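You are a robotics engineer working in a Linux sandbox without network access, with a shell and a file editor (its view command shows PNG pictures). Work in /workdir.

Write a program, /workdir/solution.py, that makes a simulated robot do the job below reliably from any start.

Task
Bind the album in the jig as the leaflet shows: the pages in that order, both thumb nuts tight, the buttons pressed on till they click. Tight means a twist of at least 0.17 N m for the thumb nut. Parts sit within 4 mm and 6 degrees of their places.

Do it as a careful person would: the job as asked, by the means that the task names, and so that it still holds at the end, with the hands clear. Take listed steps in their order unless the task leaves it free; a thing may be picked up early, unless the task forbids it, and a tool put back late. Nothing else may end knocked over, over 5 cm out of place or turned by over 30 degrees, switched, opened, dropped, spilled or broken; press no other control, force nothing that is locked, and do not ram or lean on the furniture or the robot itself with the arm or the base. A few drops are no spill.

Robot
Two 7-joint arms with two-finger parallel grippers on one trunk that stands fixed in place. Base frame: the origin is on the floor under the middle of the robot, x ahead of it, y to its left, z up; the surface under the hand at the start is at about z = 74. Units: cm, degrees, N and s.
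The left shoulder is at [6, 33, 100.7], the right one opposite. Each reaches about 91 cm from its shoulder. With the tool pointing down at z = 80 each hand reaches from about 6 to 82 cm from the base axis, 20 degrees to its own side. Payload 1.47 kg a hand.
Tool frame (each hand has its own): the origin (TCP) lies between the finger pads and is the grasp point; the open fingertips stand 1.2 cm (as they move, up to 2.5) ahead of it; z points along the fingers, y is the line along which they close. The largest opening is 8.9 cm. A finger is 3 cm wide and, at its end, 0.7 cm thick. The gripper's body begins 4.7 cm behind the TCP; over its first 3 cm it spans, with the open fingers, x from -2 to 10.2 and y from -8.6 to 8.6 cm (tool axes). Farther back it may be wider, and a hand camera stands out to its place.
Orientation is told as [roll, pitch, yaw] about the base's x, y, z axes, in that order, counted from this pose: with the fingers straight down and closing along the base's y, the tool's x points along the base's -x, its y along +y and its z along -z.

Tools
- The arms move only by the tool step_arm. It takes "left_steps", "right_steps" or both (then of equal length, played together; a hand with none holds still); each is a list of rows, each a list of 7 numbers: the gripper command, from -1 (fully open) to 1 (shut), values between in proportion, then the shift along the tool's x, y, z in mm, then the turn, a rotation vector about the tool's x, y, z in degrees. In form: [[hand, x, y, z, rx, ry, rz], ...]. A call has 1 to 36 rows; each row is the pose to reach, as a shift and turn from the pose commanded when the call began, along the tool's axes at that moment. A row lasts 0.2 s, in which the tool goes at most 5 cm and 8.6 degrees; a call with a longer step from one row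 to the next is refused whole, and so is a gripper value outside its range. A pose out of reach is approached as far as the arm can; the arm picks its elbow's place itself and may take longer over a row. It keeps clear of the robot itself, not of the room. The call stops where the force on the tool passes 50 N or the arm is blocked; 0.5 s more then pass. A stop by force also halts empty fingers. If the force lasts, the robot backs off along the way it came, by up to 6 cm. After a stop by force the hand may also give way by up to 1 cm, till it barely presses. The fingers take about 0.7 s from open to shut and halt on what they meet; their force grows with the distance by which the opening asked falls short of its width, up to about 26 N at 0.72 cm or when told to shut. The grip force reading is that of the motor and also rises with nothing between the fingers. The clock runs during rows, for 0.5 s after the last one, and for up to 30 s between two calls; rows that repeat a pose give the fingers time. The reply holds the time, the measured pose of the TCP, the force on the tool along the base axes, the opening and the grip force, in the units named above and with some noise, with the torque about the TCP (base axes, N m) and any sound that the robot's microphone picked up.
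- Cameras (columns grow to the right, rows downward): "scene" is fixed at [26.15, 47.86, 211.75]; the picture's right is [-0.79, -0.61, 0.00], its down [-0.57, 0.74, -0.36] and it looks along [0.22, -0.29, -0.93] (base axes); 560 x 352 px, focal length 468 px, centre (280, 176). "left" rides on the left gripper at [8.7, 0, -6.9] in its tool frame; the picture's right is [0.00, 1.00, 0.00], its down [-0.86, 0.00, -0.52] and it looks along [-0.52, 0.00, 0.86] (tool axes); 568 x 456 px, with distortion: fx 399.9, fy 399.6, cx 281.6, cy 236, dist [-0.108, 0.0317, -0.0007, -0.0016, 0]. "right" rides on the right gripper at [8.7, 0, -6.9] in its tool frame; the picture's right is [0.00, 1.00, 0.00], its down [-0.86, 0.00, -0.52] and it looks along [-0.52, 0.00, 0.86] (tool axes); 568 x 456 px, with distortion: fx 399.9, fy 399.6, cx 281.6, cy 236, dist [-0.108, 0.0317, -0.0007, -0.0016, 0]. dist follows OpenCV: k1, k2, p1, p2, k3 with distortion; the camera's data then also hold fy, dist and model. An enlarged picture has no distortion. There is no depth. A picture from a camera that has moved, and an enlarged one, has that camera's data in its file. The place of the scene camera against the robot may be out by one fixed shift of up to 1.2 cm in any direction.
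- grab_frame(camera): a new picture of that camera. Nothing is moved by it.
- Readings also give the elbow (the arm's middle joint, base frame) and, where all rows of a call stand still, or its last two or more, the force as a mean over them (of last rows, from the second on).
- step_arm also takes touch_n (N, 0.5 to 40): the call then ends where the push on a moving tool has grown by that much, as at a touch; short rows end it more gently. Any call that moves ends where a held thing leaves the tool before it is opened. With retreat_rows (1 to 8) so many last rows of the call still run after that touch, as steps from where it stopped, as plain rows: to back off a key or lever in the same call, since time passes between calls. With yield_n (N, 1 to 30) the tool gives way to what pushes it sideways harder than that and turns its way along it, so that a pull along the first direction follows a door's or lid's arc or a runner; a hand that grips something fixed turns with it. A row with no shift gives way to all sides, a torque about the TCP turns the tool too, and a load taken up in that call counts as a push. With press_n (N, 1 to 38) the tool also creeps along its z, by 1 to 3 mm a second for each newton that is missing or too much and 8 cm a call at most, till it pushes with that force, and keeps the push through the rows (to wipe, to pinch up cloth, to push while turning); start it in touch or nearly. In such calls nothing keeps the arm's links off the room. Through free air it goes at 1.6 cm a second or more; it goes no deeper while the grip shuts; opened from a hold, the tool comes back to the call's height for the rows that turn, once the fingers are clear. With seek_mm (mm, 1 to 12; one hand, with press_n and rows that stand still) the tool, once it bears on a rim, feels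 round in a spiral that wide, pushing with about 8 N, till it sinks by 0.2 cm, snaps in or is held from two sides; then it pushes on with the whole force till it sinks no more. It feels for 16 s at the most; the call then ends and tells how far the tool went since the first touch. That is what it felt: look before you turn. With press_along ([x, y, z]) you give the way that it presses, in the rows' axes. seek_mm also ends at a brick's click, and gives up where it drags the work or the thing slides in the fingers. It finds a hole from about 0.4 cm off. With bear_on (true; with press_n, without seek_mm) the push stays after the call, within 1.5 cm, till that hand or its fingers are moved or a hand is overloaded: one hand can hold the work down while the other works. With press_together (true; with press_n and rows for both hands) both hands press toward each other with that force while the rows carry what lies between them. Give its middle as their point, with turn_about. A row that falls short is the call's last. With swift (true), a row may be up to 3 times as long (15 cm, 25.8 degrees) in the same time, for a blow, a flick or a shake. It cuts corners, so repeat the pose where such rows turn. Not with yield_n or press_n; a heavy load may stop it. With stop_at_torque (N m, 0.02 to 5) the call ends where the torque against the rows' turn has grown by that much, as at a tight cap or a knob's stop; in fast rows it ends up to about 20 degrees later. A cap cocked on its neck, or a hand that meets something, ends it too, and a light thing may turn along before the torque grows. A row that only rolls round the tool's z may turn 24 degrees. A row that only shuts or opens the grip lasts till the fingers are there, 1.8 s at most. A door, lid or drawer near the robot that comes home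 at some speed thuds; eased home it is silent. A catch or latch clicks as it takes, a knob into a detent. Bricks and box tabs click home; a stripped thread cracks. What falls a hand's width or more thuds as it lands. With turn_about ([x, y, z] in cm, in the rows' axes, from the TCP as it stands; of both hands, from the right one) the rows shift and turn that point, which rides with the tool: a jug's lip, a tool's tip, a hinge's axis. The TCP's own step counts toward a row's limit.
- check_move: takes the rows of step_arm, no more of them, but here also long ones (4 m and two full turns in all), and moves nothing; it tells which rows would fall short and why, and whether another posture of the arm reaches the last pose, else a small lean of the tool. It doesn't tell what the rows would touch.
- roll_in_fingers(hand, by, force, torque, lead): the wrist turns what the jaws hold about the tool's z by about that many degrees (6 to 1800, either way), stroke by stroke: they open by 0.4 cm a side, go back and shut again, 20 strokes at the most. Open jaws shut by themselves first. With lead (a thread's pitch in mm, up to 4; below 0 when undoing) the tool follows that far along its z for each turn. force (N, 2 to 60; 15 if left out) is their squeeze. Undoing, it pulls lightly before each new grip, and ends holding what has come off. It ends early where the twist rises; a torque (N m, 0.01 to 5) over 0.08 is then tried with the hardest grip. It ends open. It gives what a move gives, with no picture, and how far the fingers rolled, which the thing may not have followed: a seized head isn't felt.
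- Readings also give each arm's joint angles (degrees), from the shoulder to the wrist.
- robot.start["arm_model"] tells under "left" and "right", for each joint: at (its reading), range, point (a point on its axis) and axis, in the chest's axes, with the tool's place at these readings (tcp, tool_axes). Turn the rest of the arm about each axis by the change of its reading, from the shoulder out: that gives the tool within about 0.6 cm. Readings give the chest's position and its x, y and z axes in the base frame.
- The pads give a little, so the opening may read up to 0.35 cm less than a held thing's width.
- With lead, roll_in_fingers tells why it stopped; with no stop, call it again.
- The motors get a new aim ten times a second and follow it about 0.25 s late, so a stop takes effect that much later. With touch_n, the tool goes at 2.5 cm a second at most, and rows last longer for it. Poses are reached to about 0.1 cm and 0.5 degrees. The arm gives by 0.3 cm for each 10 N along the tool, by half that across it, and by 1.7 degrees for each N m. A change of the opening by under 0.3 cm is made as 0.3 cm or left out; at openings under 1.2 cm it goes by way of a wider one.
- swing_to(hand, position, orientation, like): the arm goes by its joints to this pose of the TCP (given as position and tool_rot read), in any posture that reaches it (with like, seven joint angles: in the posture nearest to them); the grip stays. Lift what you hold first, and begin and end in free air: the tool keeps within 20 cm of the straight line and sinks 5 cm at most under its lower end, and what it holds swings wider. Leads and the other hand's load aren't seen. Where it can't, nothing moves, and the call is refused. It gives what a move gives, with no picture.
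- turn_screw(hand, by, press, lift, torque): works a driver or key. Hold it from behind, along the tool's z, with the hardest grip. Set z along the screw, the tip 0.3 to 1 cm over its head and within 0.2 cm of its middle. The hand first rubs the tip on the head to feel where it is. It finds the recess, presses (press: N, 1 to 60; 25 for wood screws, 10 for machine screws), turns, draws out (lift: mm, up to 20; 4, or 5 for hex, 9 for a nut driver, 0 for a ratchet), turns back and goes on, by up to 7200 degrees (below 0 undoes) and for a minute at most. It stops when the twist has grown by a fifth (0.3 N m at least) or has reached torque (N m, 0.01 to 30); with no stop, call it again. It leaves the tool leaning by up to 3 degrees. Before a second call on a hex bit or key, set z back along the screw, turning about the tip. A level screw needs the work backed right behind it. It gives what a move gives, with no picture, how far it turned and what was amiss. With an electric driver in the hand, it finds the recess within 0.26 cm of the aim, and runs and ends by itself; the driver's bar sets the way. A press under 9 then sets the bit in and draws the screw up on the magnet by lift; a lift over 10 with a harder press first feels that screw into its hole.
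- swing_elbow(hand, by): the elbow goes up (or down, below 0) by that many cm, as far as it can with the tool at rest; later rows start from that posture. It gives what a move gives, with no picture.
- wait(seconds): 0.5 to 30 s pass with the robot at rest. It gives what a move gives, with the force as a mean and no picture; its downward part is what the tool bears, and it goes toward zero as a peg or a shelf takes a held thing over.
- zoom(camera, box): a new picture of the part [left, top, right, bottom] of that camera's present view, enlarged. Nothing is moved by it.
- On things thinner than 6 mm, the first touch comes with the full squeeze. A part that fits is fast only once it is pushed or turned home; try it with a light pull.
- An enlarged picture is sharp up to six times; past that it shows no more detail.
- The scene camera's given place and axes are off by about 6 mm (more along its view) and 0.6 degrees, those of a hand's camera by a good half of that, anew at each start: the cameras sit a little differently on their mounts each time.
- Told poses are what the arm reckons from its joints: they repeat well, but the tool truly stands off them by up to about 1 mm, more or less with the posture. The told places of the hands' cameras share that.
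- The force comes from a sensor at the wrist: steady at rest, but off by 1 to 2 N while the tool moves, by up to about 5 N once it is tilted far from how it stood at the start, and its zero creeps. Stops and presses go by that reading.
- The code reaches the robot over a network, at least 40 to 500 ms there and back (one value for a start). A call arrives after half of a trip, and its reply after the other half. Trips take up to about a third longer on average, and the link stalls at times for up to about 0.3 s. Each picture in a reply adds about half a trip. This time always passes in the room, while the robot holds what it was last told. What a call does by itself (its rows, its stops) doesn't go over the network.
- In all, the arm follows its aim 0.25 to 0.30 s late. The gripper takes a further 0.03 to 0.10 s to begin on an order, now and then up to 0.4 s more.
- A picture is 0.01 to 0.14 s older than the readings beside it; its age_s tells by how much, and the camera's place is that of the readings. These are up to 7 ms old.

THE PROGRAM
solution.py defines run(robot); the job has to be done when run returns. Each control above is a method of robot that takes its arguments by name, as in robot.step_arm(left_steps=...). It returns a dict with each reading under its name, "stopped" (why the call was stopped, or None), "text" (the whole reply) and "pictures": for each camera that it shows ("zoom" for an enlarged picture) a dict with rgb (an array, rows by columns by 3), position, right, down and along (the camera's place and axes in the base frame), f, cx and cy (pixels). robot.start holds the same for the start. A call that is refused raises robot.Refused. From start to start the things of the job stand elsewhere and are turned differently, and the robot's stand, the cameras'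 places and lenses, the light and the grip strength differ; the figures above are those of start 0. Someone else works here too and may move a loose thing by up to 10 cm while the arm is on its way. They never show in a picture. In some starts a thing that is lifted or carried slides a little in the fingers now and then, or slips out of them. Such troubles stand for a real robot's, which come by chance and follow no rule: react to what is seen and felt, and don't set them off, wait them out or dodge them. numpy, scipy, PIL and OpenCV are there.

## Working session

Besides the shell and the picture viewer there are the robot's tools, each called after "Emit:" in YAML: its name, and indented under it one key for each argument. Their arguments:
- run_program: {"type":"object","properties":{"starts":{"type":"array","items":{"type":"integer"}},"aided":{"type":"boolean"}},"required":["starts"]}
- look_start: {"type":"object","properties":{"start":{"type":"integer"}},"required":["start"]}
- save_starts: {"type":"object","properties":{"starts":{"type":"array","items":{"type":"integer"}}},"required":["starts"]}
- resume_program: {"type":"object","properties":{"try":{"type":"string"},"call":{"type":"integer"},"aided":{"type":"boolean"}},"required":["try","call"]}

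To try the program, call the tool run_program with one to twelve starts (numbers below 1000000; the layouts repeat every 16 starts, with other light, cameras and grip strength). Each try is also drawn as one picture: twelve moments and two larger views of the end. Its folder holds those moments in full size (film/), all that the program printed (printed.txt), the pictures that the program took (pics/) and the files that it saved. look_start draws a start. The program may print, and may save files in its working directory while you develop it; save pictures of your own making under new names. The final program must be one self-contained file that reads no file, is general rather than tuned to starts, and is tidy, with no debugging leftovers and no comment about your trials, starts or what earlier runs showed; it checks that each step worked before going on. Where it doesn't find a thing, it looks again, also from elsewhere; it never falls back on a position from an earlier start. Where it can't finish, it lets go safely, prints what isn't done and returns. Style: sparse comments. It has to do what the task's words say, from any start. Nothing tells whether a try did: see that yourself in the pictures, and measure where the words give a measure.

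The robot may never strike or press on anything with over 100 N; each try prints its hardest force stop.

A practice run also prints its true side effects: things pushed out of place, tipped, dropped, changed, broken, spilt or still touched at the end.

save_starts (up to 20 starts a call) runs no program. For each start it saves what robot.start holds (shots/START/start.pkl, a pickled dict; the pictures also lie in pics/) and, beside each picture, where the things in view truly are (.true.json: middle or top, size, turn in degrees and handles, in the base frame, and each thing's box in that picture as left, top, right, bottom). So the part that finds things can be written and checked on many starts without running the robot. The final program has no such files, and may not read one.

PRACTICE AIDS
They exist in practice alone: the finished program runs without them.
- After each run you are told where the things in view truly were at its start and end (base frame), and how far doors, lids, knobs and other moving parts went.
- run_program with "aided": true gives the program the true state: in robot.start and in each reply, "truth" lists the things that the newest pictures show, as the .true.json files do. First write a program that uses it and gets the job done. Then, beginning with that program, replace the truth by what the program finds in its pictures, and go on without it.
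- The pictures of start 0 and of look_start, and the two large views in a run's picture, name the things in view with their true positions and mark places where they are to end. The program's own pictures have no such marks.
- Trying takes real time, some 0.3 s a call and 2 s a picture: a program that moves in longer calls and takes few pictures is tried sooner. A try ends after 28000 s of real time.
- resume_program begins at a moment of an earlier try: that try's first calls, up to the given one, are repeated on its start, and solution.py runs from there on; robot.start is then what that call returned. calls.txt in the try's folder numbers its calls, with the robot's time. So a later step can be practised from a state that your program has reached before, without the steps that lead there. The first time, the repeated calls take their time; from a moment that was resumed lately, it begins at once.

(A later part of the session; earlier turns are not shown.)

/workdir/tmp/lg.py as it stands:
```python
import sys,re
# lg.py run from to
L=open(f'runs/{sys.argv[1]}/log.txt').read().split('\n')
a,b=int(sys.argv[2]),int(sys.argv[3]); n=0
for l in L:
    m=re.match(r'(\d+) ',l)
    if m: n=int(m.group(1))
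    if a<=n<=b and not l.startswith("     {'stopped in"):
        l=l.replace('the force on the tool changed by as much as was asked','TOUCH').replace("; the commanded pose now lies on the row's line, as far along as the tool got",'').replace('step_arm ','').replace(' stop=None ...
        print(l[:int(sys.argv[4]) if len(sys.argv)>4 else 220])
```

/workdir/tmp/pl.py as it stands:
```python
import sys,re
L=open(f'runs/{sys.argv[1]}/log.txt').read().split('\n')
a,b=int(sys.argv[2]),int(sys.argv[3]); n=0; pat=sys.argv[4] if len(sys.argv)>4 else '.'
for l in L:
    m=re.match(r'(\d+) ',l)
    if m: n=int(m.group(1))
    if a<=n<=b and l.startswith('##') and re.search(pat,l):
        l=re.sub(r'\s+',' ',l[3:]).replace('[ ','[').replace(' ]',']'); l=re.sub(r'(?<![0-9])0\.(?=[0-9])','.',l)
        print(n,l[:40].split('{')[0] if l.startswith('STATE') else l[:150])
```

Emit:
run_program:
  starts: [32,33,34,37,39,40,41,42,45,46]
  aided: true

```text
start 32: the program ran to its end; ended at 538 s after 163 calls; force stops 0; side effects: none; picture: runs/019_start32/film.png
truly, at the start (base frame, cm): binding jig middle [63.3, 12.7, 74.7], turned -4.0 degrees; brown back cover middle [66.0, 47.2, 77.8], turned -90.0 degrees; spacer strip middle [54.4, 32.8, 75.5], turned 0.0 degrees; yellow album page middle [55.4, -17.8, 75.1], turned -90.0 degrees; spacer strip middle [60.2, 32.8, 75.5], turned 0.0 degrees; teal album page middle [55.4, 47.2, 75.1], turned -90.0 degrees; spacer strip middle [66.0, 32.8, 75.5], turned 0.0 degrees; red album page middle [76.6, 47.2, 75.1], turned -90.0 degrees; spacer strip middle [71.8, 32.8, 75.5], turned 0.0 degrees; blue album page middle [76.6, -17.8, 75.1], turned -90.0 degrees; spacer strip middle [77.6, 32.8,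 75.5], turned 0.0 degrees; purple front cover middle [66.0, -17.8, 75.1], turned -90.0 degrees; thumb nut middle [55.3, -6.9, 75.2], turned -176.0 degrees; thumb nut middle [73.5, -7.2, 75.2], turned 88.0 degrees; pink snap button middle [72.0, -3.5, 75.6], turned 90.0 degrees; green snap button middle [67.0, -3.5, 75.6], turned 90.0 degrees
truly, at the end (base frame, cm): binding jig middle [63.3, 12.7, 74.7], turned -4.0 degrees; brown back cover middle [63.3, 12.7, 78.0], turned -4.0 degrees; spacer strip middle [54.4, 32.8, 75.5], turned 0.0 degrees; yellow album page middle [65.8, 8.1, 76.2], turned 32.0 degrees; spacer strip middle [60.2, 32.8, 75.5], turned 0.0 degrees; teal album page middle [55.4, 47.2, 75.1], turned -90.0 degrees; spacer strip middle [66.0, 32.8, 75.5], turned 0.0 degrees; red album page middle [76.6, 47.2, 75.1], turned -90.0 degrees; spacer strip middle [71.8, 32.8, 75.5], turned 0.0 degrees; blue album page middle [76.6, -17.8, 75.1], turned -90.0 degrees; spacer strip middle [57.5, 13.1, 75.5], turned -4.0 degrees; purple front cover middle [66.0, -17.8, 75.1], turned -90.0 degrees; thumb nut middle [55.3, -6.9, 75.2], turned -176.0 degrees; thumb nut middle [73.5, -7.2, 75.2], turned 88.0 degrees; pink snap button middle [72.0, -3.5, 75.6], turned 90.0 degrees; green snap button middle [67.0, -3.5, 75.6], turned 90.0 degrees
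calls 163 real 1091 s | sim 538.2 2yellow:play@100 2yellow:approach@107 2yellow:approach@113 2yellow:take@123 2yellow:approach@129 2yellow:approach@135 2yellow:approach@141 2yellow:approach@148 2yellow:approach@154 2yellow:approach@160 2yellow:install@160 ## Stopped: the yellow page could not be fitted. Not fitted: yellow page, spacer strip, teal page, spacer strip, red page, spacer strip, blue page, spacer strip, purple front cover, thumb nut, thumb nut, orange button, green button, pink button.

start 33: the program ran to its end; ended at 868 s after 326 calls; force stops 0; side effects: none; picture: runs/019_start33/film.png
truly, at the start (base frame, cm): binding jig middle [58.6, 0.8, 74.7], turned -5.0 degrees; brown back cover middle [66.0, 37.2, 77.8], turned -90.0 degrees; spacer strip middle [54.4, 22.8, 75.5], turned 0.0 degrees; yellow album page middle [54.3, -28.7, 75.1], turned -87.0 degrees; spacer strip middle [60.2, 22.8, 75.5], turned 0.0 degrees; teal album page middle [55.4, 37.2, 75.1], turned -90.0 degrees; spacer strip middle [66.0, 22.8, 75.5], turned 0.0 degrees; red album page middle [76.6, 37.2, 75.1], turned -90.0 degrees; spacer strip middle [71.8, 22.8, 75.5], turned 0.0 degrees; blue album page middle [75.5, -27.7, 75.1], turned -87.0 degrees; spacer strip middle [77.6, 22.8, 75.5], turned 0.0 degrees; purple front cover middle [64.9, -28.2, 75.1], turned -87.0 degrees; thumb nut middle [56.3, -17.5, 75.2], turned -176.0 degrees; thumb nut middle [61.3, -16.8, 75.2], turned 47.0 degrees; pink snap button middle [70.2, -13.6, 75.6], turned 93.0 degrees; green snap button middle [65.2, -13.9, 75.6], turned 93.0 degrees
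truly, at the end (base frame, cm): binding jig middle [58.6, 0.8, 74.7], turned -5.0 degrees; brown back cover middle [58.7, 0.9, 78.0], turned -5.0 degrees; spacer strip middle [52.8, 1.4, 79.3], turned -5.0 degrees; yellow album page middle [58.7, 0.9, 76.3], turned -5.0 degrees; spacer strip middle [52.8, 1.4, 78.4], turned -5.0 degrees; teal album page middle [58.6, 0.9, 77.3], turned -5.0 degrees; spacer strip middle [52.8, 1.4, 77.4], turned -5.0 degrees; red album page middle [58.7, 0.9, 78.2], turned -5.0 degrees; spacer strip middle [52.8, 1.4, 76.5], turned -5.0 degrees; blue album page middle [58.7, 0.9, 79.2], turned -5.0 degrees; spacer strip middle [52.9, 1.4, 75.5], turned -5.0 degrees; purple front cover middle [58.7, 0.8, 80.2], turned -5.0 degrees; thumb nut middle [53.0, 4.4, 80.7], turned 125.0 degrees; thumb nut middle [52.6, -1.6, 80.7], turned -2.0 degrees; pink snap button middle [70.2, -13.6, 75.6], turned 93.0 degrees; green snap button middle [65.2, -13.9, 75.6], turned 93.0 degrees
y", line 695, in look
    self.catch_up()
    ~~~~~~~~~~~~~^^
  File "solution.py", line 640, in catch_up
    self.play([self.aim])
    ~~~~~~~~~^^^^^^^^^^^^
  File "solution.py", line 608, in play
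    reply = self.read(self.robot.step_arm(**{self.side + '_steps': np.array(rows).tolist()}, **options))
                      ^^^^^^^^^^^^^^^^^^^
AttributeError: 'R' object has no attribute 'step_arm'

calls 326 real 2102 s | sim 867.8 13orange:fit_part@308

start 34: the program ran to its end; ended at 695 s after 368 calls; force stops 0; side effects: none; picture: runs/019_start34/film.png
truly, at the start (base frame, cm): binding jig middle [57.2, -0.8, 74.7], turned -87.0 degrees; brown back cover middle [66.0, 32.2, 77.8], turned -90.0 degrees; spacer strip middle [54.4, 17.8, 75.5], turned 0.0 degrees; yellow album page middle [54.4, -34.1, 75.1], turned -92.0 degrees; spacer strip middle [60.2, 17.8, 75.5], turned 0.0 degrees; teal album page middle [55.4, 32.2, 75.1], turned -90.0 degrees; spacer strip middle [66.0, 17.8, 75.5], turned 0.0 degrees; red album page middle [76.6, 32.2, 75.1], turned -90.0 degrees; spacer strip middle [71.8, 17.8, 75.5], turned 0.0 degrees; blue album page middle [75.6, -34.8, 75.1], turned -92.0 degrees; spacer strip middle [77.6, 17.8, 75.5], turned 0.0 degrees; purple front cover middle [65.0, -34.4, 75.1], turned -92.0 degrees; thumb nut middle [54.2, -14.2, 74.6], turned -144.0 degrees; thumb nut middle [71.6, -13.8, 74.6], turned 178.0 degrees; pink snap button middle [71.5, -20.3, 75.6], turned 88.0 degrees; green snap button middle [66.5, -20.2, 75.6], turned 88.0 degrees
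truly, at the end (base frame, cm): binding jig middle [57.2, -0.8, 74.7], turned -87.0 degrees; brown back cover middle [57.3, -0.7, 78.0], turned -87.0 degrees; spacer strip middle [57.1, 5.1, 79.3], turned 93.0 degrees; yellow album page middle [57.3, -0.7, 76.3], turned -88.0 degrees; spacer strip middle [57.1, 5.2, 78.3], turned 93.0 degrees; teal album page middle [57.4, -0.7, 77.2], turned -87.0 degrees; spacer strip middle [57.1, 5.1, 77.4], turned 93.0 degrees; red album page middle [57.3, -0.8, 78.2], turned -87.0 degrees; spacer strip middle [57.0, 5.2, 76.5], turned 92.0 degrees; blue album page middle [57.4, -0.8, 79.1], turned -88.0 degrees; spacer strip middle [57.0, 5.2, 75.5], turned 93.0 degrees; purple front cover middle [57.4, -0.7, 80.1], turned -87.0 degrees; thumb nut middle [54.2, -14.2, 74.6], turned -144.0 degrees; thumb nut middle [71.6, -13.8, 74.6], turned 178.0 degrees; pink snap button middle [71.5, -20.3, 75.6], turned 88.0 degrees; green snap button middle [66.5, -20.2, 75.6], turned 88.0 degrees
calls 368 real 1419 s | sim 695.2 2yellow:play@105 11thumb:approach@329 11thumb:approach@333 11thumb:approach@337 11thumb:approach@341 11thumb:approach@345 11thumb:approach@349 11thumb:approach@353 11thumb:approach@357 11thumb:approach@361 11thumb:approach@365 11thumb:install@365 ## Stopped: the thumb nut could not be fitted. Not fitted: thumb nut, thumb nut, orange button, green button, pink button.

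start 37: the program ran to its end; ended at 859 s after 350 calls; force stops 0; side effects: none; picture: runs/019_start37/film.png
truly, at the start (base frame, cm): binding jig middle [59.0, 3.5, 74.7], turned -90.0 degrees; brown back cover middle [61.0, 37.2, 77.8], turned -90.0 degrees; spacer strip middle [49.4, 22.8, 75.5], turned 0.0 degrees; yellow album page middle [48.2, -28.1, 75.1], turned -93.0 degrees; spacer strip middle [55.2, 22.8, 75.5], turned 0.0 degrees; teal album page middle [50.4, 37.2, 75.1], turned -90.0 degrees; spacer strip middle [61.0, 22.8, 75.5], turned 0.0 degrees; red album page middle [71.6, 37.2, 75.1], turned -90.0 degrees; spacer strip middle [66.8, 22.8, 75.5], turned 0.0 degrees; blue album page middle [69.4, -29.3, 75.1], turned -93.0 degrees; spacer strip middle [72.6, 22.8, 75.5], turned 0.0 degrees; purple front cover middle [58.8, -28.7, 75.1], turned -93.0 degrees; thumb nut middle [65.1, -10.4, 74.9], turned 148.0 degrees; thumb nut middle [55.9, -9.8, 74.9], turned -81.0 degrees; pink snap button middle [65.6, -14.8, 75.6], turned 87.0 degrees; green snap button middle [60.6, -14.5, 75.6], turned 87.0 degrees
truly, at the end (base frame, cm): binding jig middle [59.0, 3.5, 74.7], turned -90.0 degrees; brown back cover middle [59.1, 3.5, 78.0], turned 90.0 degrees; spacer strip middle [59.1, -2.4, 79.3], turned -90.0 degrees; yellow album page middle [59.0, 3.5, 76.3], turned 90.0 degrees; teal album page middle [59.1, 3.5, 77.2], turned 90.0 degrees; red album page middle [59.1, 3.4, 78.2], turned 90.0 degrees; blue album page middle [59.0, 3.5, 79.1], turned 90.0 degrees; purple front cover middle [59.0, 3.5, 80.1], turned 90.0 degrees; thumb nut middle [65.1, -10.4, 74.9], turned 148.0 degrees; thumb nut middle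 [55.9, -9.8, 74.9], turned -81.0 degrees; pink snap button middle [65.6, -14.8, 75.6], turned 87.0 degrees; green snap button middle [60.7, -14.4, 75.6], turned 85.0 degrees; orange snap button middle [70.6, -15.1, 75.6], turned 87.0 degrees; yellow t-shirt middle [57.3, -49.0, 77.2], its own corners (two of the hem, then the upper outer ends) [[49.4, -49.5, 74.1], [56.6, -48.7, 74.1], [62.3, -58.9, 74.1], [51.8, -41.4, 74.1]], the middle of its top edge [65.7, -51.3, 74.5], 21% lying open; spacer tray middle [61.0, 31.0, 74.6], turned -90.0 degrees; orange napkin middle [59.4, 60.0, 76.6], its own corners [[57.0, 66.9, 75.8], [44.6, 55.6, 74.0], [69.3, 55.0, 79.3], [68.2, 62.8, 74.0]], 29% lying open
calls 350 real 1555 s | sim 858.4 2yellow:play@88 4teal:play@139 11thumb:approach@293 11thumb:approach@299 11thumb:approach@305 11thumb:approach@311 11thumb:approach@317 11thumb:approach@323 11thumb:approach@329 11thumb:approach@335 11thumb:approach@341 11thumb:approach@347 11thumb:install@347 ## Stopped: the thumb nut could not be fitted. Not fitted: thumb nut, thumb nut, orange button, green button, pink button.

start 39: the program ran to its end; ended at 861 s after 326 calls; force stops 0; side effects: none; picture: runs/019_start39/film.png
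truly, at the start (base frame, cm): binding jig middle [59.0, 8.5, 74.7], turned -90.0 degrees; brown back cover middle [60.6, 42.1, 77.8], turned -90.0 degrees; spacer strip middle [49.1, 27.6, 75.5], turned 0.0 degrees; yellow album page middle [50.4, -22.8, 75.1], turned -90.0 degrees; spacer strip middle [54.9, 27.7, 75.5], turned 0.0 degrees; teal album page middle [50.0, 42.0, 75.1], turned -90.0 degrees; spacer strip middle [60.7, 27.7, 75.5], turned 0.0 degrees; red album page middle [71.2, 42.2, 75.1], turned -90.0 degrees; spacer strip middle [66.5, 27.7, 75.5], turned 0.0 degrees; blue album page middle [71.6, -22.8, 75.1], turned -90.0 degrees; spacer strip middle [72.3, 27.8, 75.5], turned 0.0 degrees; purple front cover middle [61.0, -22.8, 75.1], turned -90.0 degrees; thumb nut middle [49.5, -8.5, 75.2], turned 90.0 degrees; thumb nut middle [55.5, -8.5, 75.2], turned 90.0 degrees; pink snap button middle [67.0, -8.5, 75.6], turned 90.0 degrees; green snap button middle [62.0, -8.5, 75.6], turned 90.0 degrees
truly, at the end (base frame, cm): binding jig middle [59.0, 8.5, 74.7], turned -90.0 degrees; brown back cover middle [59.1, 8.5, 78.0], turned 90.0 degrees; spacer strip middle [59.1, 2.6, 79.3], turned 90.0 degrees; yellow album page middle [59.1, 8.5, 76.3], turned 90.0 degrees; spacer strip middle [59.1, 2.6, 78.4], turned 89.0 degrees; teal album page middle [59.1, 8.5, 77.3], turned 90.0 degrees; spacer strip middle [59.1, 2.6, 77.4], turned 90.0 degrees; red album page middle [59.1, 8.5, 78.2], turned 90.0 degrees; spacer strip middle [59.1, 2.6, 76.5], turned 90.0 degrees; blue album page middle [59.1, 8.6, 79.2], turned 90.0 degrees; spacer strip middle [59.1, 2.6, 75.5], turned 90.0 degrees; purple front cover middle [59.1, 8.5, 80.2], turned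 90.0 degrees; thumb nut middle [56.1, 2.6, 80.7], turned 29.0 degrees; thumb nut middle [62.1, 2.6, 80.7], turned 36.0 degrees; pink snap button middle [67.0, -8.5, 75.6], turned 90.0 degrees; green snap button middle [62.0, -8.5, 75.6], turned 90.0 degrees
y", line 695, in look
    self.catch_up()
    ~~~~~~~~~~~~~^^
  File "solution.py", line 640, in catch_up
    self.play([self.aim])
    ~~~~~~~~~^^^^^^^^^^^^
  File "solution.py", line 608, in play
    reply = self.read(self.robot.step_arm(**{self.side + '_steps': np.array(rows).tolist()}, **options))
                      ^^^^^^^^^^^^^^^^^^^
AttributeError: 'R' object has no attribute 'step_arm'

calls 326 real 2048 s | sim 860.9 13orange:fit_part@304

start 40: the program ran to its end; ended at 1015 s after 378 calls; force stops 0; side effects: none; picture: runs/019_start40/film.png
truly, at the start (base frame, cm): binding jig middle [52.3, 7.1, 74.7], turned 150.0 degrees; brown back cover middle [61.0, 42.2, 77.8], turned -90.0 degrees; spacer strip middle [49.4, 27.8, 75.5], turned 0.0 degrees; yellow album page middle [50.4, -22.8, 75.1], turned -90.0 degrees; spacer strip middle [55.2, 27.8, 75.5], turned 0.0 degrees; teal album page middle [50.4, 42.2, 75.1], turned -90.0 degrees; spacer strip middle [61.0, 27.8, 75.5], turned 0.0 degrees; red album page middle [71.6, 42.2, 75.1], turned -90.0 degrees; spacer strip middle [66.8, 27.8, 75.5], turned 0.0 degrees; blue album page middle [71.6, -22.8, 75.1], turned -90.0 degrees; spacer strip middle [72.6, 27.8, 75.5], turned 0.0 degrees; purple front cover middle [61.0, -22.8, 75.1], turned -90.0 degrees; thumb nut middle [49.5, -8.5, 75.2], turned 90.0 degrees; thumb nut middle [53.8, -9.5, 75.2], turned 84.0 degrees; pink snap button middle [67.0,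 -8.5, 75.6], turned 90.0 degrees; green snap button middle [62.0, -8.5, 75.6], turned 90.0 degrees
truly, at the end (base frame, cm): binding jig middle [52.3, 7.1, 74.7], turned 150.0 degrees; brown back cover middle [52.3, 7.2, 78.0], turned -30.0 degrees; spacer strip middle [47.2, 10.2, 78.4], turned 150.0 degrees; yellow album page middle [52.3, 7.3, 76.3], turned -30.0 degrees; spacer strip middle [47.2, 10.2, 79.3], turned 150.0 degrees; teal album page middle [52.3, 7.2, 77.3], turned -30.0 degrees; spacer strip middle [47.2, 10.1, 77.4], turned 150.0 degrees; red album page middle [52.3, 7.3, 78.2], turned -30.0 degrees; spacer strip middle [47.2, 10.2, 76.5], turned 150.0 degrees; blue album page middle [52.3, 7.3, 79.2], turned -30.0 degrees; spacer strip middle [47.2, 10.2, 75.5], turned 150.0 degrees; purple front cover middle [52.3, 7.3, 80.2], turned -30.0 degrees; thumb nut middle [48.7, 12.8, 80.7], turned 71.0 degrees; thumb nut middle [45.7, 7.6, 80.7], turned 71.0 degrees; pink snap button middle [67.0, -8.5, 75.6], turned 90.0 degrees; green snap button middle [62.0, -8.5, 75.6], turned 90.0 degrees
y", line 695, in look
    self.catch_up()
    ~~~~~~~~~~~~~^^
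  File "solution.py", line 640, in catch_up
    self.play([self.aim])
    ~~~~~~~~~^^^^^^^^^^^^
  File "solution.py", line 608, in play
    reply = self.read(self.robot.step_arm(**{self.side + '_steps': np.array(rows).tolist()}, **options))
                      ^^^^^^^^^^^^^^^^^^^
AttributeError: 'R' object has no attribute 'step_arm'

calls 378 real 2340 s | sim 1015.1 0brown:fit_part@50 4teal:fit_part@140 5spacer:pass_tips@191 6red:fit_part@222

start 41: the program ran to its end; ended at 970 s after 355 calls; force stops 0; side effects: none; picture: runs/019_start41/film.png
truly, at the start (base frame, cm): binding jig middle [62.9, 6.3, 74.7], turned 6.0 degrees; brown back cover middle [61.0, 42.2, 77.8], turned -90.0 degrees; spacer strip middle [49.4, 27.8, 75.5], turned 0.0 degrees; yellow album page middle [48.2, -23.6, 75.1], turned -94.0 degrees; spacer strip middle [55.2, 27.8, 75.5], turned 0.0 degrees; teal album page middle [50.4, 42.2, 75.1], turned -90.0 degrees; spacer strip middle [61.0, 27.8, 75.5], turned 0.0 degrees; red album page middle [71.6, 42.2, 75.1], turned -90.0 degrees; spacer strip middle [66.8, 27.8, 75.5], turned 0.0 degrees; blue album page middle [69.4, -24.9, 75.1], turned -94.0 degrees; spacer strip middle [72.6, 27.8, 75.5], turned 0.0 degrees; purple front cover middle [58.8, -24.2, 75.1], turned -94.0 degrees; thumb nut middle [48.2, -9.2, 75.2], turned 86.0 degrees; thumb nut middle [52.1, -13.1, 75.2], turned -112.0 degrees; pink snap button middle [65.7, -10.4, 75.6], turned 86.0 degrees; green snap button middle [60.7, -10.0, 75.6], turned 86.0 degrees
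truly, at the end (base frame, cm): binding jig middle [62.9, 6.3, 74.7], turned 6.0 degrees; brown back cover middle [63.0, 6.2, 78.0], turned 6.0 degrees; spacer strip middle [57.2, 5.6, 79.3], turned 5.0 degrees; yellow album page middle [63.0, 6.3, 76.4], turned 6.0 degrees; spacer strip middle [57.2, 5.6, 78.4], turned 6.0 degrees; teal album page middle [63.0, 6.3, 77.3], turned 6.0 degrees; spacer strip middle [57.1, 5.7, 77.4], turned 6.0 degrees; red album page middle [63.0, 6.3, 78.2], turned 6.0 degrees; spacer strip middle [57.1, 5.6, 76.5], turned 6.0 degrees; blue album page middle [63.0, 6.2, 79.2], turned 6.0 degrees; spacer strip middle [57.1, 5.7, 75.5], turned 6.0 degrees; purple front cover middle [63.0, 6.2, 80.2], turned 5.0 degrees; thumb nut middle [56.8, 8.6, 80.7], turned 32.0 degrees; thumb nut middle [57.4, 2.7, 80.7], turned -154.0 degrees; pink snap button middle [65.7, -10.4, 75.6], turned 86.0 degrees; green snap button middle [60.7, -10.0, 75.6], turned 86.0 degrees
y", line 695, in look
    self.catch_up()
    ~~~~~~~~~~~~~^^
  File "solution.py", line 640, in catch_up
    self.play([self.aim])
    ~~~~~~~~~^^^^^^^^^^^^
  File "solution.py", line 608, in play
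    reply = self.read(self.robot.step_arm(**{self.side + '_steps': np.array(rows).tolist()}, **options))
                      ^^^^^^^^^^^^^^^^^^^
AttributeError: 'R' object has no attribute 'step_arm'

calls 355 real 2352 s | sim 970.3 13orange:fit_part@333

start 42: the program ran to its end; ended at 418 s after 133 calls; force stops 0; side effects: none; picture: runs/019_start42/film.png
truly, at the start (base frame, cm): binding jig middle [52.9, 3.3, 74.7], turned 89.0 degrees; brown back cover middle [61.0, 37.2, 77.8], turned -90.0 degrees; spacer strip middle [49.4, 22.8, 75.5], turned 0.0 degrees; yellow album page middle [50.4, -27.8, 75.1], turned -90.0 degrees; spacer strip middle [55.2, 22.8, 75.5], turned 0.0 degrees; teal album page middle [50.4, 37.2, 75.1], turned -90.0 degrees; spacer strip middle [61.0, 22.8, 75.5], turned 0.0 degrees; red album page middle [71.6, 37.2, 75.1], turned -90.0 degrees; spacer strip middle [66.8, 22.8, 75.5], turned 0.0 degrees; blue album page middle [71.6, -27.8, 75.1], turned -90.0 degrees; spacer strip middle [72.6, 22.8, 75.5], turned 0.0 degrees; purple front cover middle [61.0, -27.8, 75.1], turned -90.0 degrees; thumb nut middle [48.2, -17.7, 75.2], turned -11.0 degrees; thumb nut middle [48.0, -9.1, 74.9], turned -111.0 degrees; pink snap button middle [67.0, -13.5, 75.6], turned 90.0 degrees; green snap button middle [62.0, -13.5, 75.6], turned 90.0 degrees
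truly, at the end (base frame, cm): binding jig middle [52.9, 3.3, 74.7], turned 89.0 degrees; brown back cover middle [52.9, 3.2, 78.0], turned 89.0 degrees; spacer strip middle [49.4, 22.8, 75.5], turned 0.0 degrees; yellow album page middle [51.1, -8.5, 76.2], turned 158.0 degrees; spacer strip middle [55.2, 22.8, 75.5], turned 0.0 degrees; teal album page middle [50.4, 37.2, 75.1], turned -90.0 degrees; spacer strip middle [61.0, 22.8, 75.5], turned 0.0 degrees; red album page middle [71.6, 37.2, 75.1], turned -90.0 degrees; spacer strip middle [52.8, -2.6, 75.5], turned 89.0 degrees; blue album page middle [71.6, -27.8, 75.1], turned -90.0 degrees; spacer strip middle [72.6, 22.8, 75.5], turned 0.0 degrees; purple front cover middle [61.0, -27.8, 75.1], turned -90.0 degrees; thumb nut middle [48.2, -17.7, 75.2], turned -11.0 degrees; thumb nut middle [48.0, -9.1, 74.9], turned -111.0 degrees; pink snap button middle [67.0, -13.5, 75.6], turned 90.0 degrees; green snap button middle [62.0, -13.5, 75.6], turned 90.0 degrees
calls 133 real 945 s | sim 417.7 2yellow:play@88 2yellow:approach@92 2yellow:approach@96 2yellow:approach@102 2yellow:approach@106 2yellow:approach@110 2yellow:approach@116 2yellow:approach@122 2yellow:approach@126 2yellow:approach@130 2yellow:install@130 ## Stopped: the yellow page could not be fitted. Not fitted: yellow page, spacer strip, teal page, spacer strip, red page, spacer strip, blue page, spacer strip, purple front cover, thumb nut, thumb nut, orange button, green button, pink button.

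start 45: the program ran to its end; ended at 3 s after 2 calls; force stops 0; side effects: none; picture: runs/019_start45/film.png
truly, at the start (base frame, cm): binding jig middle [62.7, 11.9, 74.7], turned -172.0 degrees; brown back cover middle [61.0, 42.2, 77.8], turned -90.0 degrees; spacer strip middle [49.4, 27.8, 75.5], turned 0.0 degrees; yellow album page middle [50.4, -22.8, 75.1], turned -90.0 degrees; spacer strip middle [55.2, 27.8, 75.5], turned 0.0 degrees; teal album page middle [50.4, 42.2, 75.1], turned -90.0 degrees; spacer strip middle [61.0, 27.8, 75.5], turned 0.0 degrees; red album page middle [71.6, 42.2, 75.1], turned -90.0 degrees; spacer strip middle [66.8, 27.8, 75.5], turned 0.0 degrees; blue album page middle [71.6, -22.8, 75.1], turned -90.0 degrees; spacer strip middle [72.6, 27.8, 75.5], turned 0.0 degrees; purple front cover middle [61.0, -22.8, 75.1], turned -90.0 degrees; thumb nut middle [64.2, -4.0, 74.9], turned -68.0 degrees; thumb nut middle [52.4, -4.0, 74.9], turned -140.0 degrees; pink snap button middle [67.0, -8.5, 75.6], turned 90.0 degrees; green snap button middle [62.0, -8.5, 75.6], turned 90.0 degrees
truly, at the end (base frame, cm): binding jig middle [62.7, 11.9, 74.7], turned -172.0 degrees; brown back cover middle [61.0, 42.2, 77.8], turned -90.0 degrees; spacer strip middle [49.4, 27.8, 75.5], turned 0.0 degrees; yellow album page middle [50.4, -22.8, 75.1], turned -90.0 degrees; spacer strip middle [55.2, 27.8, 75.5], turned 0.0 degrees; teal album page middle [50.4, 42.2, 75.1], turned -90.0 degrees; spacer strip middle [61.0, 27.8, 75.5], turned 0.0 degrees; red album page middle [71.6, 42.2, 75.1], turned -90.0 degrees; spacer strip middle [66.8, 27.8, 75.5], turned 0.0 degrees; blue album page middle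 [71.6, -22.8, 75.1], turned -90.0 degrees; spacer strip middle [72.6, 27.8, 75.5], turned 0.0 degrees; purple front cover middle [61.0, -22.8, 75.1], turned -90.0 degrees; thumb nut middle [64.2, -4.0, 74.9], turned -68.0 degrees; thumb nut middle [52.4, -4.0, 74.9], turned -140.0 degrees; pink snap button middle [67.0, -8.5, 75.6], turned 90.0 degrees; green snap button middle [62.0, -8.5, 75.6], turned 90.0 degrees
calls 2 real 4 s | sim 2.8 :arrive@2 ## Stopped: the right arm was held up. Not fitted: brown back cover, spacer strip, yellow page, spacer strip, teal page, spacer strip, red page, spacer strip, blue page, spacer strip, purple front cover, thumb nut, thumb nut, orange button, green button, pink button.

start 46: the program ran to its end; ended at 930 s after 347 calls; force stops 0; side effects: none; picture: runs/019_start46/film.png
truly, at the start (base frame, cm): binding jig middle [58.8, 5.6, 74.7], turned 174.0 degrees; brown back cover middle [65.1, 37.8, 77.8], turned -88.0 degrees; spacer strip middle [54.1, 22.9, 75.5], turned 2.0 degrees; yellow album page middle [55.4, -27.8, 75.1], turned -90.0 degrees; spacer strip middle [59.9, 23.1, 75.5], turned 2.0 degrees; teal album page middle [54.5, 37.3, 75.1], turned -88.0 degrees; spacer strip middle [65.7, 23.4, 75.5], turned 2.0 degrees; red album page middle [75.7, 38.2, 75.1], turned -88.0 degrees; spacer strip middle [71.5, 23.6, 75.5], turned 2.0 degrees; blue album page middle [76.6, -27.8, 75.1], turned -90.0 degrees; spacer strip middle [77.3, 23.9, 75.5], turned 2.0 degrees; purple front cover middle [66.0, -27.8, 75.1], turned -90.0 degrees; thumb nut middle [60.0, -14.0, 75.2], turned -14.0 degrees; thumb nut middle [53.0, -9.1, 74.9], turned 36.0 degrees; pink snap button middle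 [72.0, -13.5, 75.6], turned 90.0 degrees; green snap button middle [67.0, -13.5, 75.6], turned 90.0 degrees
truly, at the end (base frame, cm): binding jig middle [58.8, 5.6, 74.7], turned 174.0 degrees; brown back cover middle [58.9, 5.6, 78.0], turned -6.0 degrees; spacer strip middle [53.0, 6.2, 79.3], turned -6.0 degrees; yellow album page middle [58.9, 5.6, 76.4], turned -6.0 degrees; spacer strip middle [53.1, 6.2, 78.4], turned -6.0 degrees; teal album page middle [58.8, 5.6, 77.3], turned -6.0 degrees; spacer strip middle [53.1, 6.1, 77.4], turned -6.0 degrees; red album page middle [58.9, 5.6, 78.2], turned -6.0 degrees; spacer strip middle [53.0, 6.2, 76.5], turned -6.0 degrees; blue album page middle [58.9, 5.6, 79.2], turned -6.0 degrees; spacer strip middle [53.0, 6.2, 75.5], turned -6.0 degrees; purple front cover middle [58.9, 5.6, 80.2], turned -6.0 degrees; thumb nut middle [52.7, 3.2, 80.7], turned -57.0 degrees; thumb nut middle [53.3, 9.2, 80.7], turned -104.0 degrees; pink snap button middle [72.1, -13.5, 75.6], turned 90.0 degrees; orange snap button middle [63.1, 2.2, 80.5], turned 113.0 degrees
y", line 695, in look
    self.catch_up()
    ~~~~~~~~~~~~~^^
  File "solution.py", line 640, in catch_up
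    self.play([self.aim])
    ~~~~~~~~~^^^^^^^^^^^^
  File "solution.py", line 608, in play
    reply = self.read(self.robot.step_arm(**{self.side + '_steps': np.array(rows).tolist()}, **options))
                      ^^^^^^^^^^^^^^^^^^^
AttributeError: 'R' object has no attribute 'step_arm'

calls 347 real 2093 s | sim 929.9 4teal:play@133 12thumb:fit_part@299 13orange:fit_part@329
```

```bash
cd /workdir; sort -k2 -n tmp/mon.log | tail -2; python3 tmp/lg.py 019_start45 0 3 420; python3 tmp/pl.py 019_start34 322 338; python3 tmp/pl.py 019_start37 285 300; python3 tmp/pl.py 019_start32 95 136;  python3 tmp/pl.py 019_start42 85 106; python3 tmp/lg.py 019_start33 321 326 200
```

```text
1 t=1 swing_to r {'hand': 'right','position': [38.0,-42.0,96.0],'orientation': [0.0,0.0,180.0],'like': [-15.708637829015744,0.0,0.0,110.0,0.0,70.0,-15.708637829015743]} n=0 [55.64,-30.55,102.58] [2.3,-1.5,-11.7] w=8.88 F=[-0.1,-0.5,0.0] M=[0.06,-0.02,0.0] J=[106,-40,-82,103,-39,83,-137] stop=stopped (right hand): the arm was blocked (forearm on something outside); the commanded pose is now the measured one
     {'the right forearm leant on something,up to 33 N': '','stops so far': 1,'stopped (right hand)': 'the arm was blocked (forearm on something outside); the commanded pose is now the measured one'}
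     TEXT time_s: 1.4 | the right forearm leant on something,up to 33 N | stops so far: 1 | stopped (right hand): the arm was blocked (forearm on something outside); the commanded pose is now the measured one
2 t=3 r {} n=22 [55.27,-30.7,102.42] [2.1,-1.3,-14.5] w=8.88 F=[0.0,0.2,0.0] M=[-0.03,-0.01,0.0] J=[105,-39,-81,104,-38,82,-135] stop=row 3 (right hand): the arm was blocked; the commanded pose is now the measured one
     {'the right forearm leant on something,up to 27 N': '','stops so far': 2,'row 3 (right hand)': 'the arm was blocked; the commanded pose is now the measured one'}
## !! Blocked the right arm was held up in arrive:646 (survey) hold=
## Stopped: the right arm was held up. Not fitted: brown back cover,spacer strip,yellow page,spacer strip,teal page,spacer strip,red page,spacer strip,blue page,spacer strip,purple front cover,thumb nut,thumb nut,orange button,green button,pink button.

322 < sink (-.04,to,-.20,[.09, .01, .08, .21, -.09],[-.4, -.5, 2.6])
325  fit v81 purple q=.86 d=[-.02, .1, -.15, -.02, .99, -.05]
325 < check [.09, .03, -.15, .98, .07, -.05]
325 STATE 
325 > install (11,thumb)
325 < search (thumb,None,<71.49 -14.57 74.00 y.0 t.0>)
329 < recognise (v82,thumb,None,(.10,<71.07 -14.20 74.48 y.2 t14.5>))
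329 !! Amiss in approach:941 (take) hold=<-.77 -.00 2.63 y.0 t.4>
331 < search (thumb,<71.49 -14.57 74.00 y.0 t.0>,<71.57 -13.80 73.97 y-.0 t.0>)
333 < recognise (v84,thumb,None,(.17,<71.22 -13.98 74.75 y-.8 t21.0>))
333 !! Amiss in approach:941 (take) hold=<-.77 -.00 2.63 y.0 t.4>
335 < search (thumb,<71.57 -13.80 73.97 y-.0 t.0>,<71.55 -13.82 73.97 y-.0 t.0>)
337 < recognise (v86,thumb,None,(.88,<71.54 -13.78 73.97 y-.0 t.0>))
337 !! Amiss in approach:941 (take) hold=<-.77 -.00 2.63 y.0 t.4>
287  fit v70 purple q=.89 d=[-.01, .01, -.16, -.06, 1.0, .1]
287 < check [-.01, -.01, -.16, -1.0, -.06, .1]
287 STATE 
287 > install (11,thumb)
287 < search (thumb,None,<64.94 -10.05 74.51 y4.8 t23.2>)
291 < recognise (v71,thumb,<65.06 -10.50 74.42 y3.5 t21.9>,.95)
293 < recognise (v72,thumb,None,(.60,<65.06 -10.51 74.02 y3.5 t.0>))
293 !! Amiss in approach:941 (take) hold=<-.74 .01 2.59 y-.0 t.3>
295 < search (thumb,<65.06 -10.50 74.42 y3.5 t21.9>,<65.04 -10.09 74.02 y.0 t.0>)
297 < recognise (v74,thumb,<64.85 -10.44 74.35 y1.2 t20.6>,.95)
299 < recognise (v75,thumb,None,(.61,<64.94 -10.47 74.02 y1.2 t.0>))
299 !! Amiss in approach:941 (take) hold=<-.74 .01 2.59 y-.0 t.3>
95 < recognise (v23,yellow,<55.38 -17.76 74.52 y-89.9 t.0>,.95)
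96 < sink (-.08,to,.00,[-.01, -.01, -.0, .1, .07],[.1, .3, -.1])
97 < take (l,True,6.60,[-.02, .0, .06, .1, -.0, .43])
100 !! Slipped in play:613 (fit_part) hold=<.42 .00 2.36 y-.4 t.1>
103 < search (yellow,<64.26 10.86 82.19 y11.8 t.1>,<65.54 8.63 75.78 y32.5 t6.8>)
105 < recognise (v25,yellow,<65.51 8.64 75.72 y32.4 t6.8>,.93)
107 < recognise (v26,yellow,None,(.21,<66.01 9.13 74.52 y28.3 t.0>))
107 !! Amiss in approach:941 (take) hold=<.42 .00 2.36 y-.4 t.1>
109 < search (yellow,<65.51 8.64 75.72 y32.4 t6.8>,<65.52 8.59 75.73 y32.5 t6.9>)
111 < recognise (v28,yellow,<65.48 8.65 75.68 y32.4 t6.8>,.93)
113 < recognise (v29,yellow,None,(.20,<66.07 9.17 74.52 y28.2 t.0>))
113 !! Amiss in approach:941 (take) hold=<.42 .00 2.36 y-.4 t.1>
115 < search (yellow,<65.48 8.65 75.68 y32.4 t6.8>,<65.49 8.61 75.73 y32.4 t7.0>)
117 < recognise (v31,yellow,<65.51 8.64 75.73 y32.5 t6.8>,.93)
119 < recognise (v32,yellow,<65.45 8.62 75.66 y32.4 t6.9>,.94)
120 < sink (.06,to,.00,[.05, .04, .12, .19, -.05],[.0, .2, -.1])
123 !! Amiss in take:981 (take) hold=<.42 .00 2.36 y-.4 t.1>
125 < search (yellow,<65.45 8.62 75.66 y32.4 t6.9>,<65.77 8.16 75.69 y31.9 t7.0>)
127 < recognise (v34,yellow,<65.79 8.18 75.64 y32.0 t6.9>,.93)
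129 < recognise (v35,yellow,None,(.18,<66.42 8.55 74.52 y28.0 t.0>))
129 !! Amiss in approach:941 (take) hold=<.42 .00 2.36 y-.4 t.1>
131 < search (yellow,<65.79 8.18 75.64 y32.0 t6.9>,<65.77 8.14 75.71 y31.9 t7.1>)
133 < recognise (v37,yellow,<65.79 8.20 75.62 y32.0 t6.9>,.92)
135 < recognise (v38,yellow,None,(.15,<66.39 8.82 74.52 y29.0 t.0>))
135 !! Amiss in approach:941 (take) hold=<.42 .00 2.36 y-.4 t.1>
85 < sink (.01,to,.00,[-.02, -.02, .2, -.1, -.03],[.1, .5, -.1])
86 < take (r,True,6.60,[-.01, .0, -.02, -.1, -.2, .03])
88 !! Slipped in play:613 (fit_part) hold=<.41 .00 2.44 y-.0 t.2>
90 < search (yellow,<52.62 -3.47 82.21 y134.3 t.2>,<51.01 -8.35 75.77 y158.7 t5.8>)
92 < recognise (v21,yellow,None,(.22,<50.46 -8.00 74.61 y155.3 t.0>))
92 !! Amiss in approach:941 (take) hold=<.41 .00 2.44 y-.0 t.2>
94 < search (yellow,<51.01 -8.35 75.77 y158.7 t5.8>,<50.98 -8.37 75.81 y158.6 t5.8>)
96 < recognise (v23,yellow,None,(.24,<50.51 -8.02 74.61 y155.3 t.0>))
96 !! Amiss in approach:941 (take) hold=<.41 .00 2.44 y-.0 t.2>
98 < search (yellow,<50.98 -8.37 75.81 y158.6 t5.8>,<50.98 -8.36 75.80 y158.5 t5.8>)
100 < recognise (v25,yellow,<50.98 -8.41 75.75 y158.4 t6.3>,.91)
102 < recognise (v26,yellow,None,(.16,<50.24 -8.35 74.61 y158.1 t.0>))
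102 !! Amiss in approach:941 (take) hold=<.41 .00 2.44 y-.0 t.2>
104 < search (yellow,<50.98 -8.41 75.75 y158.4 t6.3>,<50.98 -8.34 75.79 y158.5 t5.7>)
106 < recognise (v28,yellow,None,(.24,<50.48 -7.99 74.61 y155.4 t.0>))
106 !! Amiss in approach:941 (take) hold=<.41 .00 2.44 y-.0 t.2>
321 grab_frame {'camera': 'right'} view=75
##   fit v75 orange q=0.80 d=[-0.01,0.01,0.02,-0.0,-0.0,-0.0]
## < look_at_load [0.01,0.01,0.08,-0.2,0.1,0.1]
##   fit v75 purple q=0.95 d=[0.09,-0.11,-0.06,-0.88,-0.84,-0.15]
## < find_album [0.15,-0.2,-0.06,-0.95,-0.76,-0.15]
322 t=860 r {} n=7 [62.85,-2.59,83.8] [0.9,-1.0,-94.7] w=1.92 F=[-0.2,0.0,0.0] M=[0.04,-0.02,0.0] J=[22,42,9,79,-9,60,-52]
323 t=862 r {'touch_n': 3.0} n=8 [62.89,-2.56,82.89] [0.9,-1.0,-95.2] w=1.92 F=[-0.4,0.2,1.0] M=[0.01,-0.04,0.0] J=[22,43,9,79,-9,59,-51] stop=row 8 (right hand): TOUCH
## < sink (0.06,to,-0.20,[0.04,0.03,-0.01,0.14,-0.18],[-0.4,0.2,1.0])
324 t=865 r {'press_n': 20} n=10 [62.94,-2.54,82.33] [0.8,-0.6,-95.1] w=1.92 F=[-7.4,-4.4,19.9] M=[0.06,0.52,0.06] J=[22,43,9,79,-9,58,-52]
     {'heard': 'snap'}
     TEXT time_s: 864.8 | heard: snap
325 t=867 r {} n=1 [62.94,-2.57,82.55] [0.7,-0.5,-95.2] w=2.97 F=[0.2,-0.5,1.5] M=[0.06,-0.02,-0.01] J=[22,43,10,79,-9,58,-52]
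326 t=868 r {} n=3 [62.79,-2.49,87.39] [1.1,-1.0,-95.2] w=2.97 F=[-0.5,0.2,-0.7] M=[0.0,-0.05,0.0] J=[22,40,10,77,-9,64,-52]
## Traceback (most recent call last):
  File "solution.py",line 1298,in run
    _run(r)
    ~~~~^^^
  File "solution.py",line 1169,in run
    binder.install(*step)
    ~~~~~~~~~~~~~~^^^^^^^
  File "solution.py",line 1241,in g
    r = f(self,*a,**k)
  File "solution.py",line 1140,in install
    self.fit_part()
    ~~~~~~~~~~~~~^^
  File "solution.py",line 1241,in g
    r = f(self,*a,**k)
  File "solution.py",line 1126,in fit_part
    way(seat)
    ~~~^^^^^^
  File "solution.py",line 1113,in press_on
    self.check(seat)
    ~~~~~~~~~~^^^^^^
  File "solution.py",line 1241,in g
    r = f(self,*a,**k)
  File "solution.py",line 1052,in check
    part,view = self.part,self.arm.look()
                            ~~~~~~~~~~~~~^^
  File "solution.py",line 1209,in _look2
    try: v = _look(self)
             ~~~~~^^^^^^
  File "solution.py",line 695,in look
    self.catch_up()
    ~~~~~~~~~~~~~^^
  File "solution.py",line 640,in catch_up
    self.play([self.aim])
    ~~~~~~~~~^^^^^^^^^^^^
  File "solution.py",line 608,in play
    reply = self.read(self.robot.step_arm(**{self.side + '_steps': np.array(rows).tolist()},**options))
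                      ^^^^^^^^^^^^^^^^^^^
AttributeError: 'R' object has no attribute 'step_arm'

sort: cannot read: tmp/mon.log: No such file or directory
```

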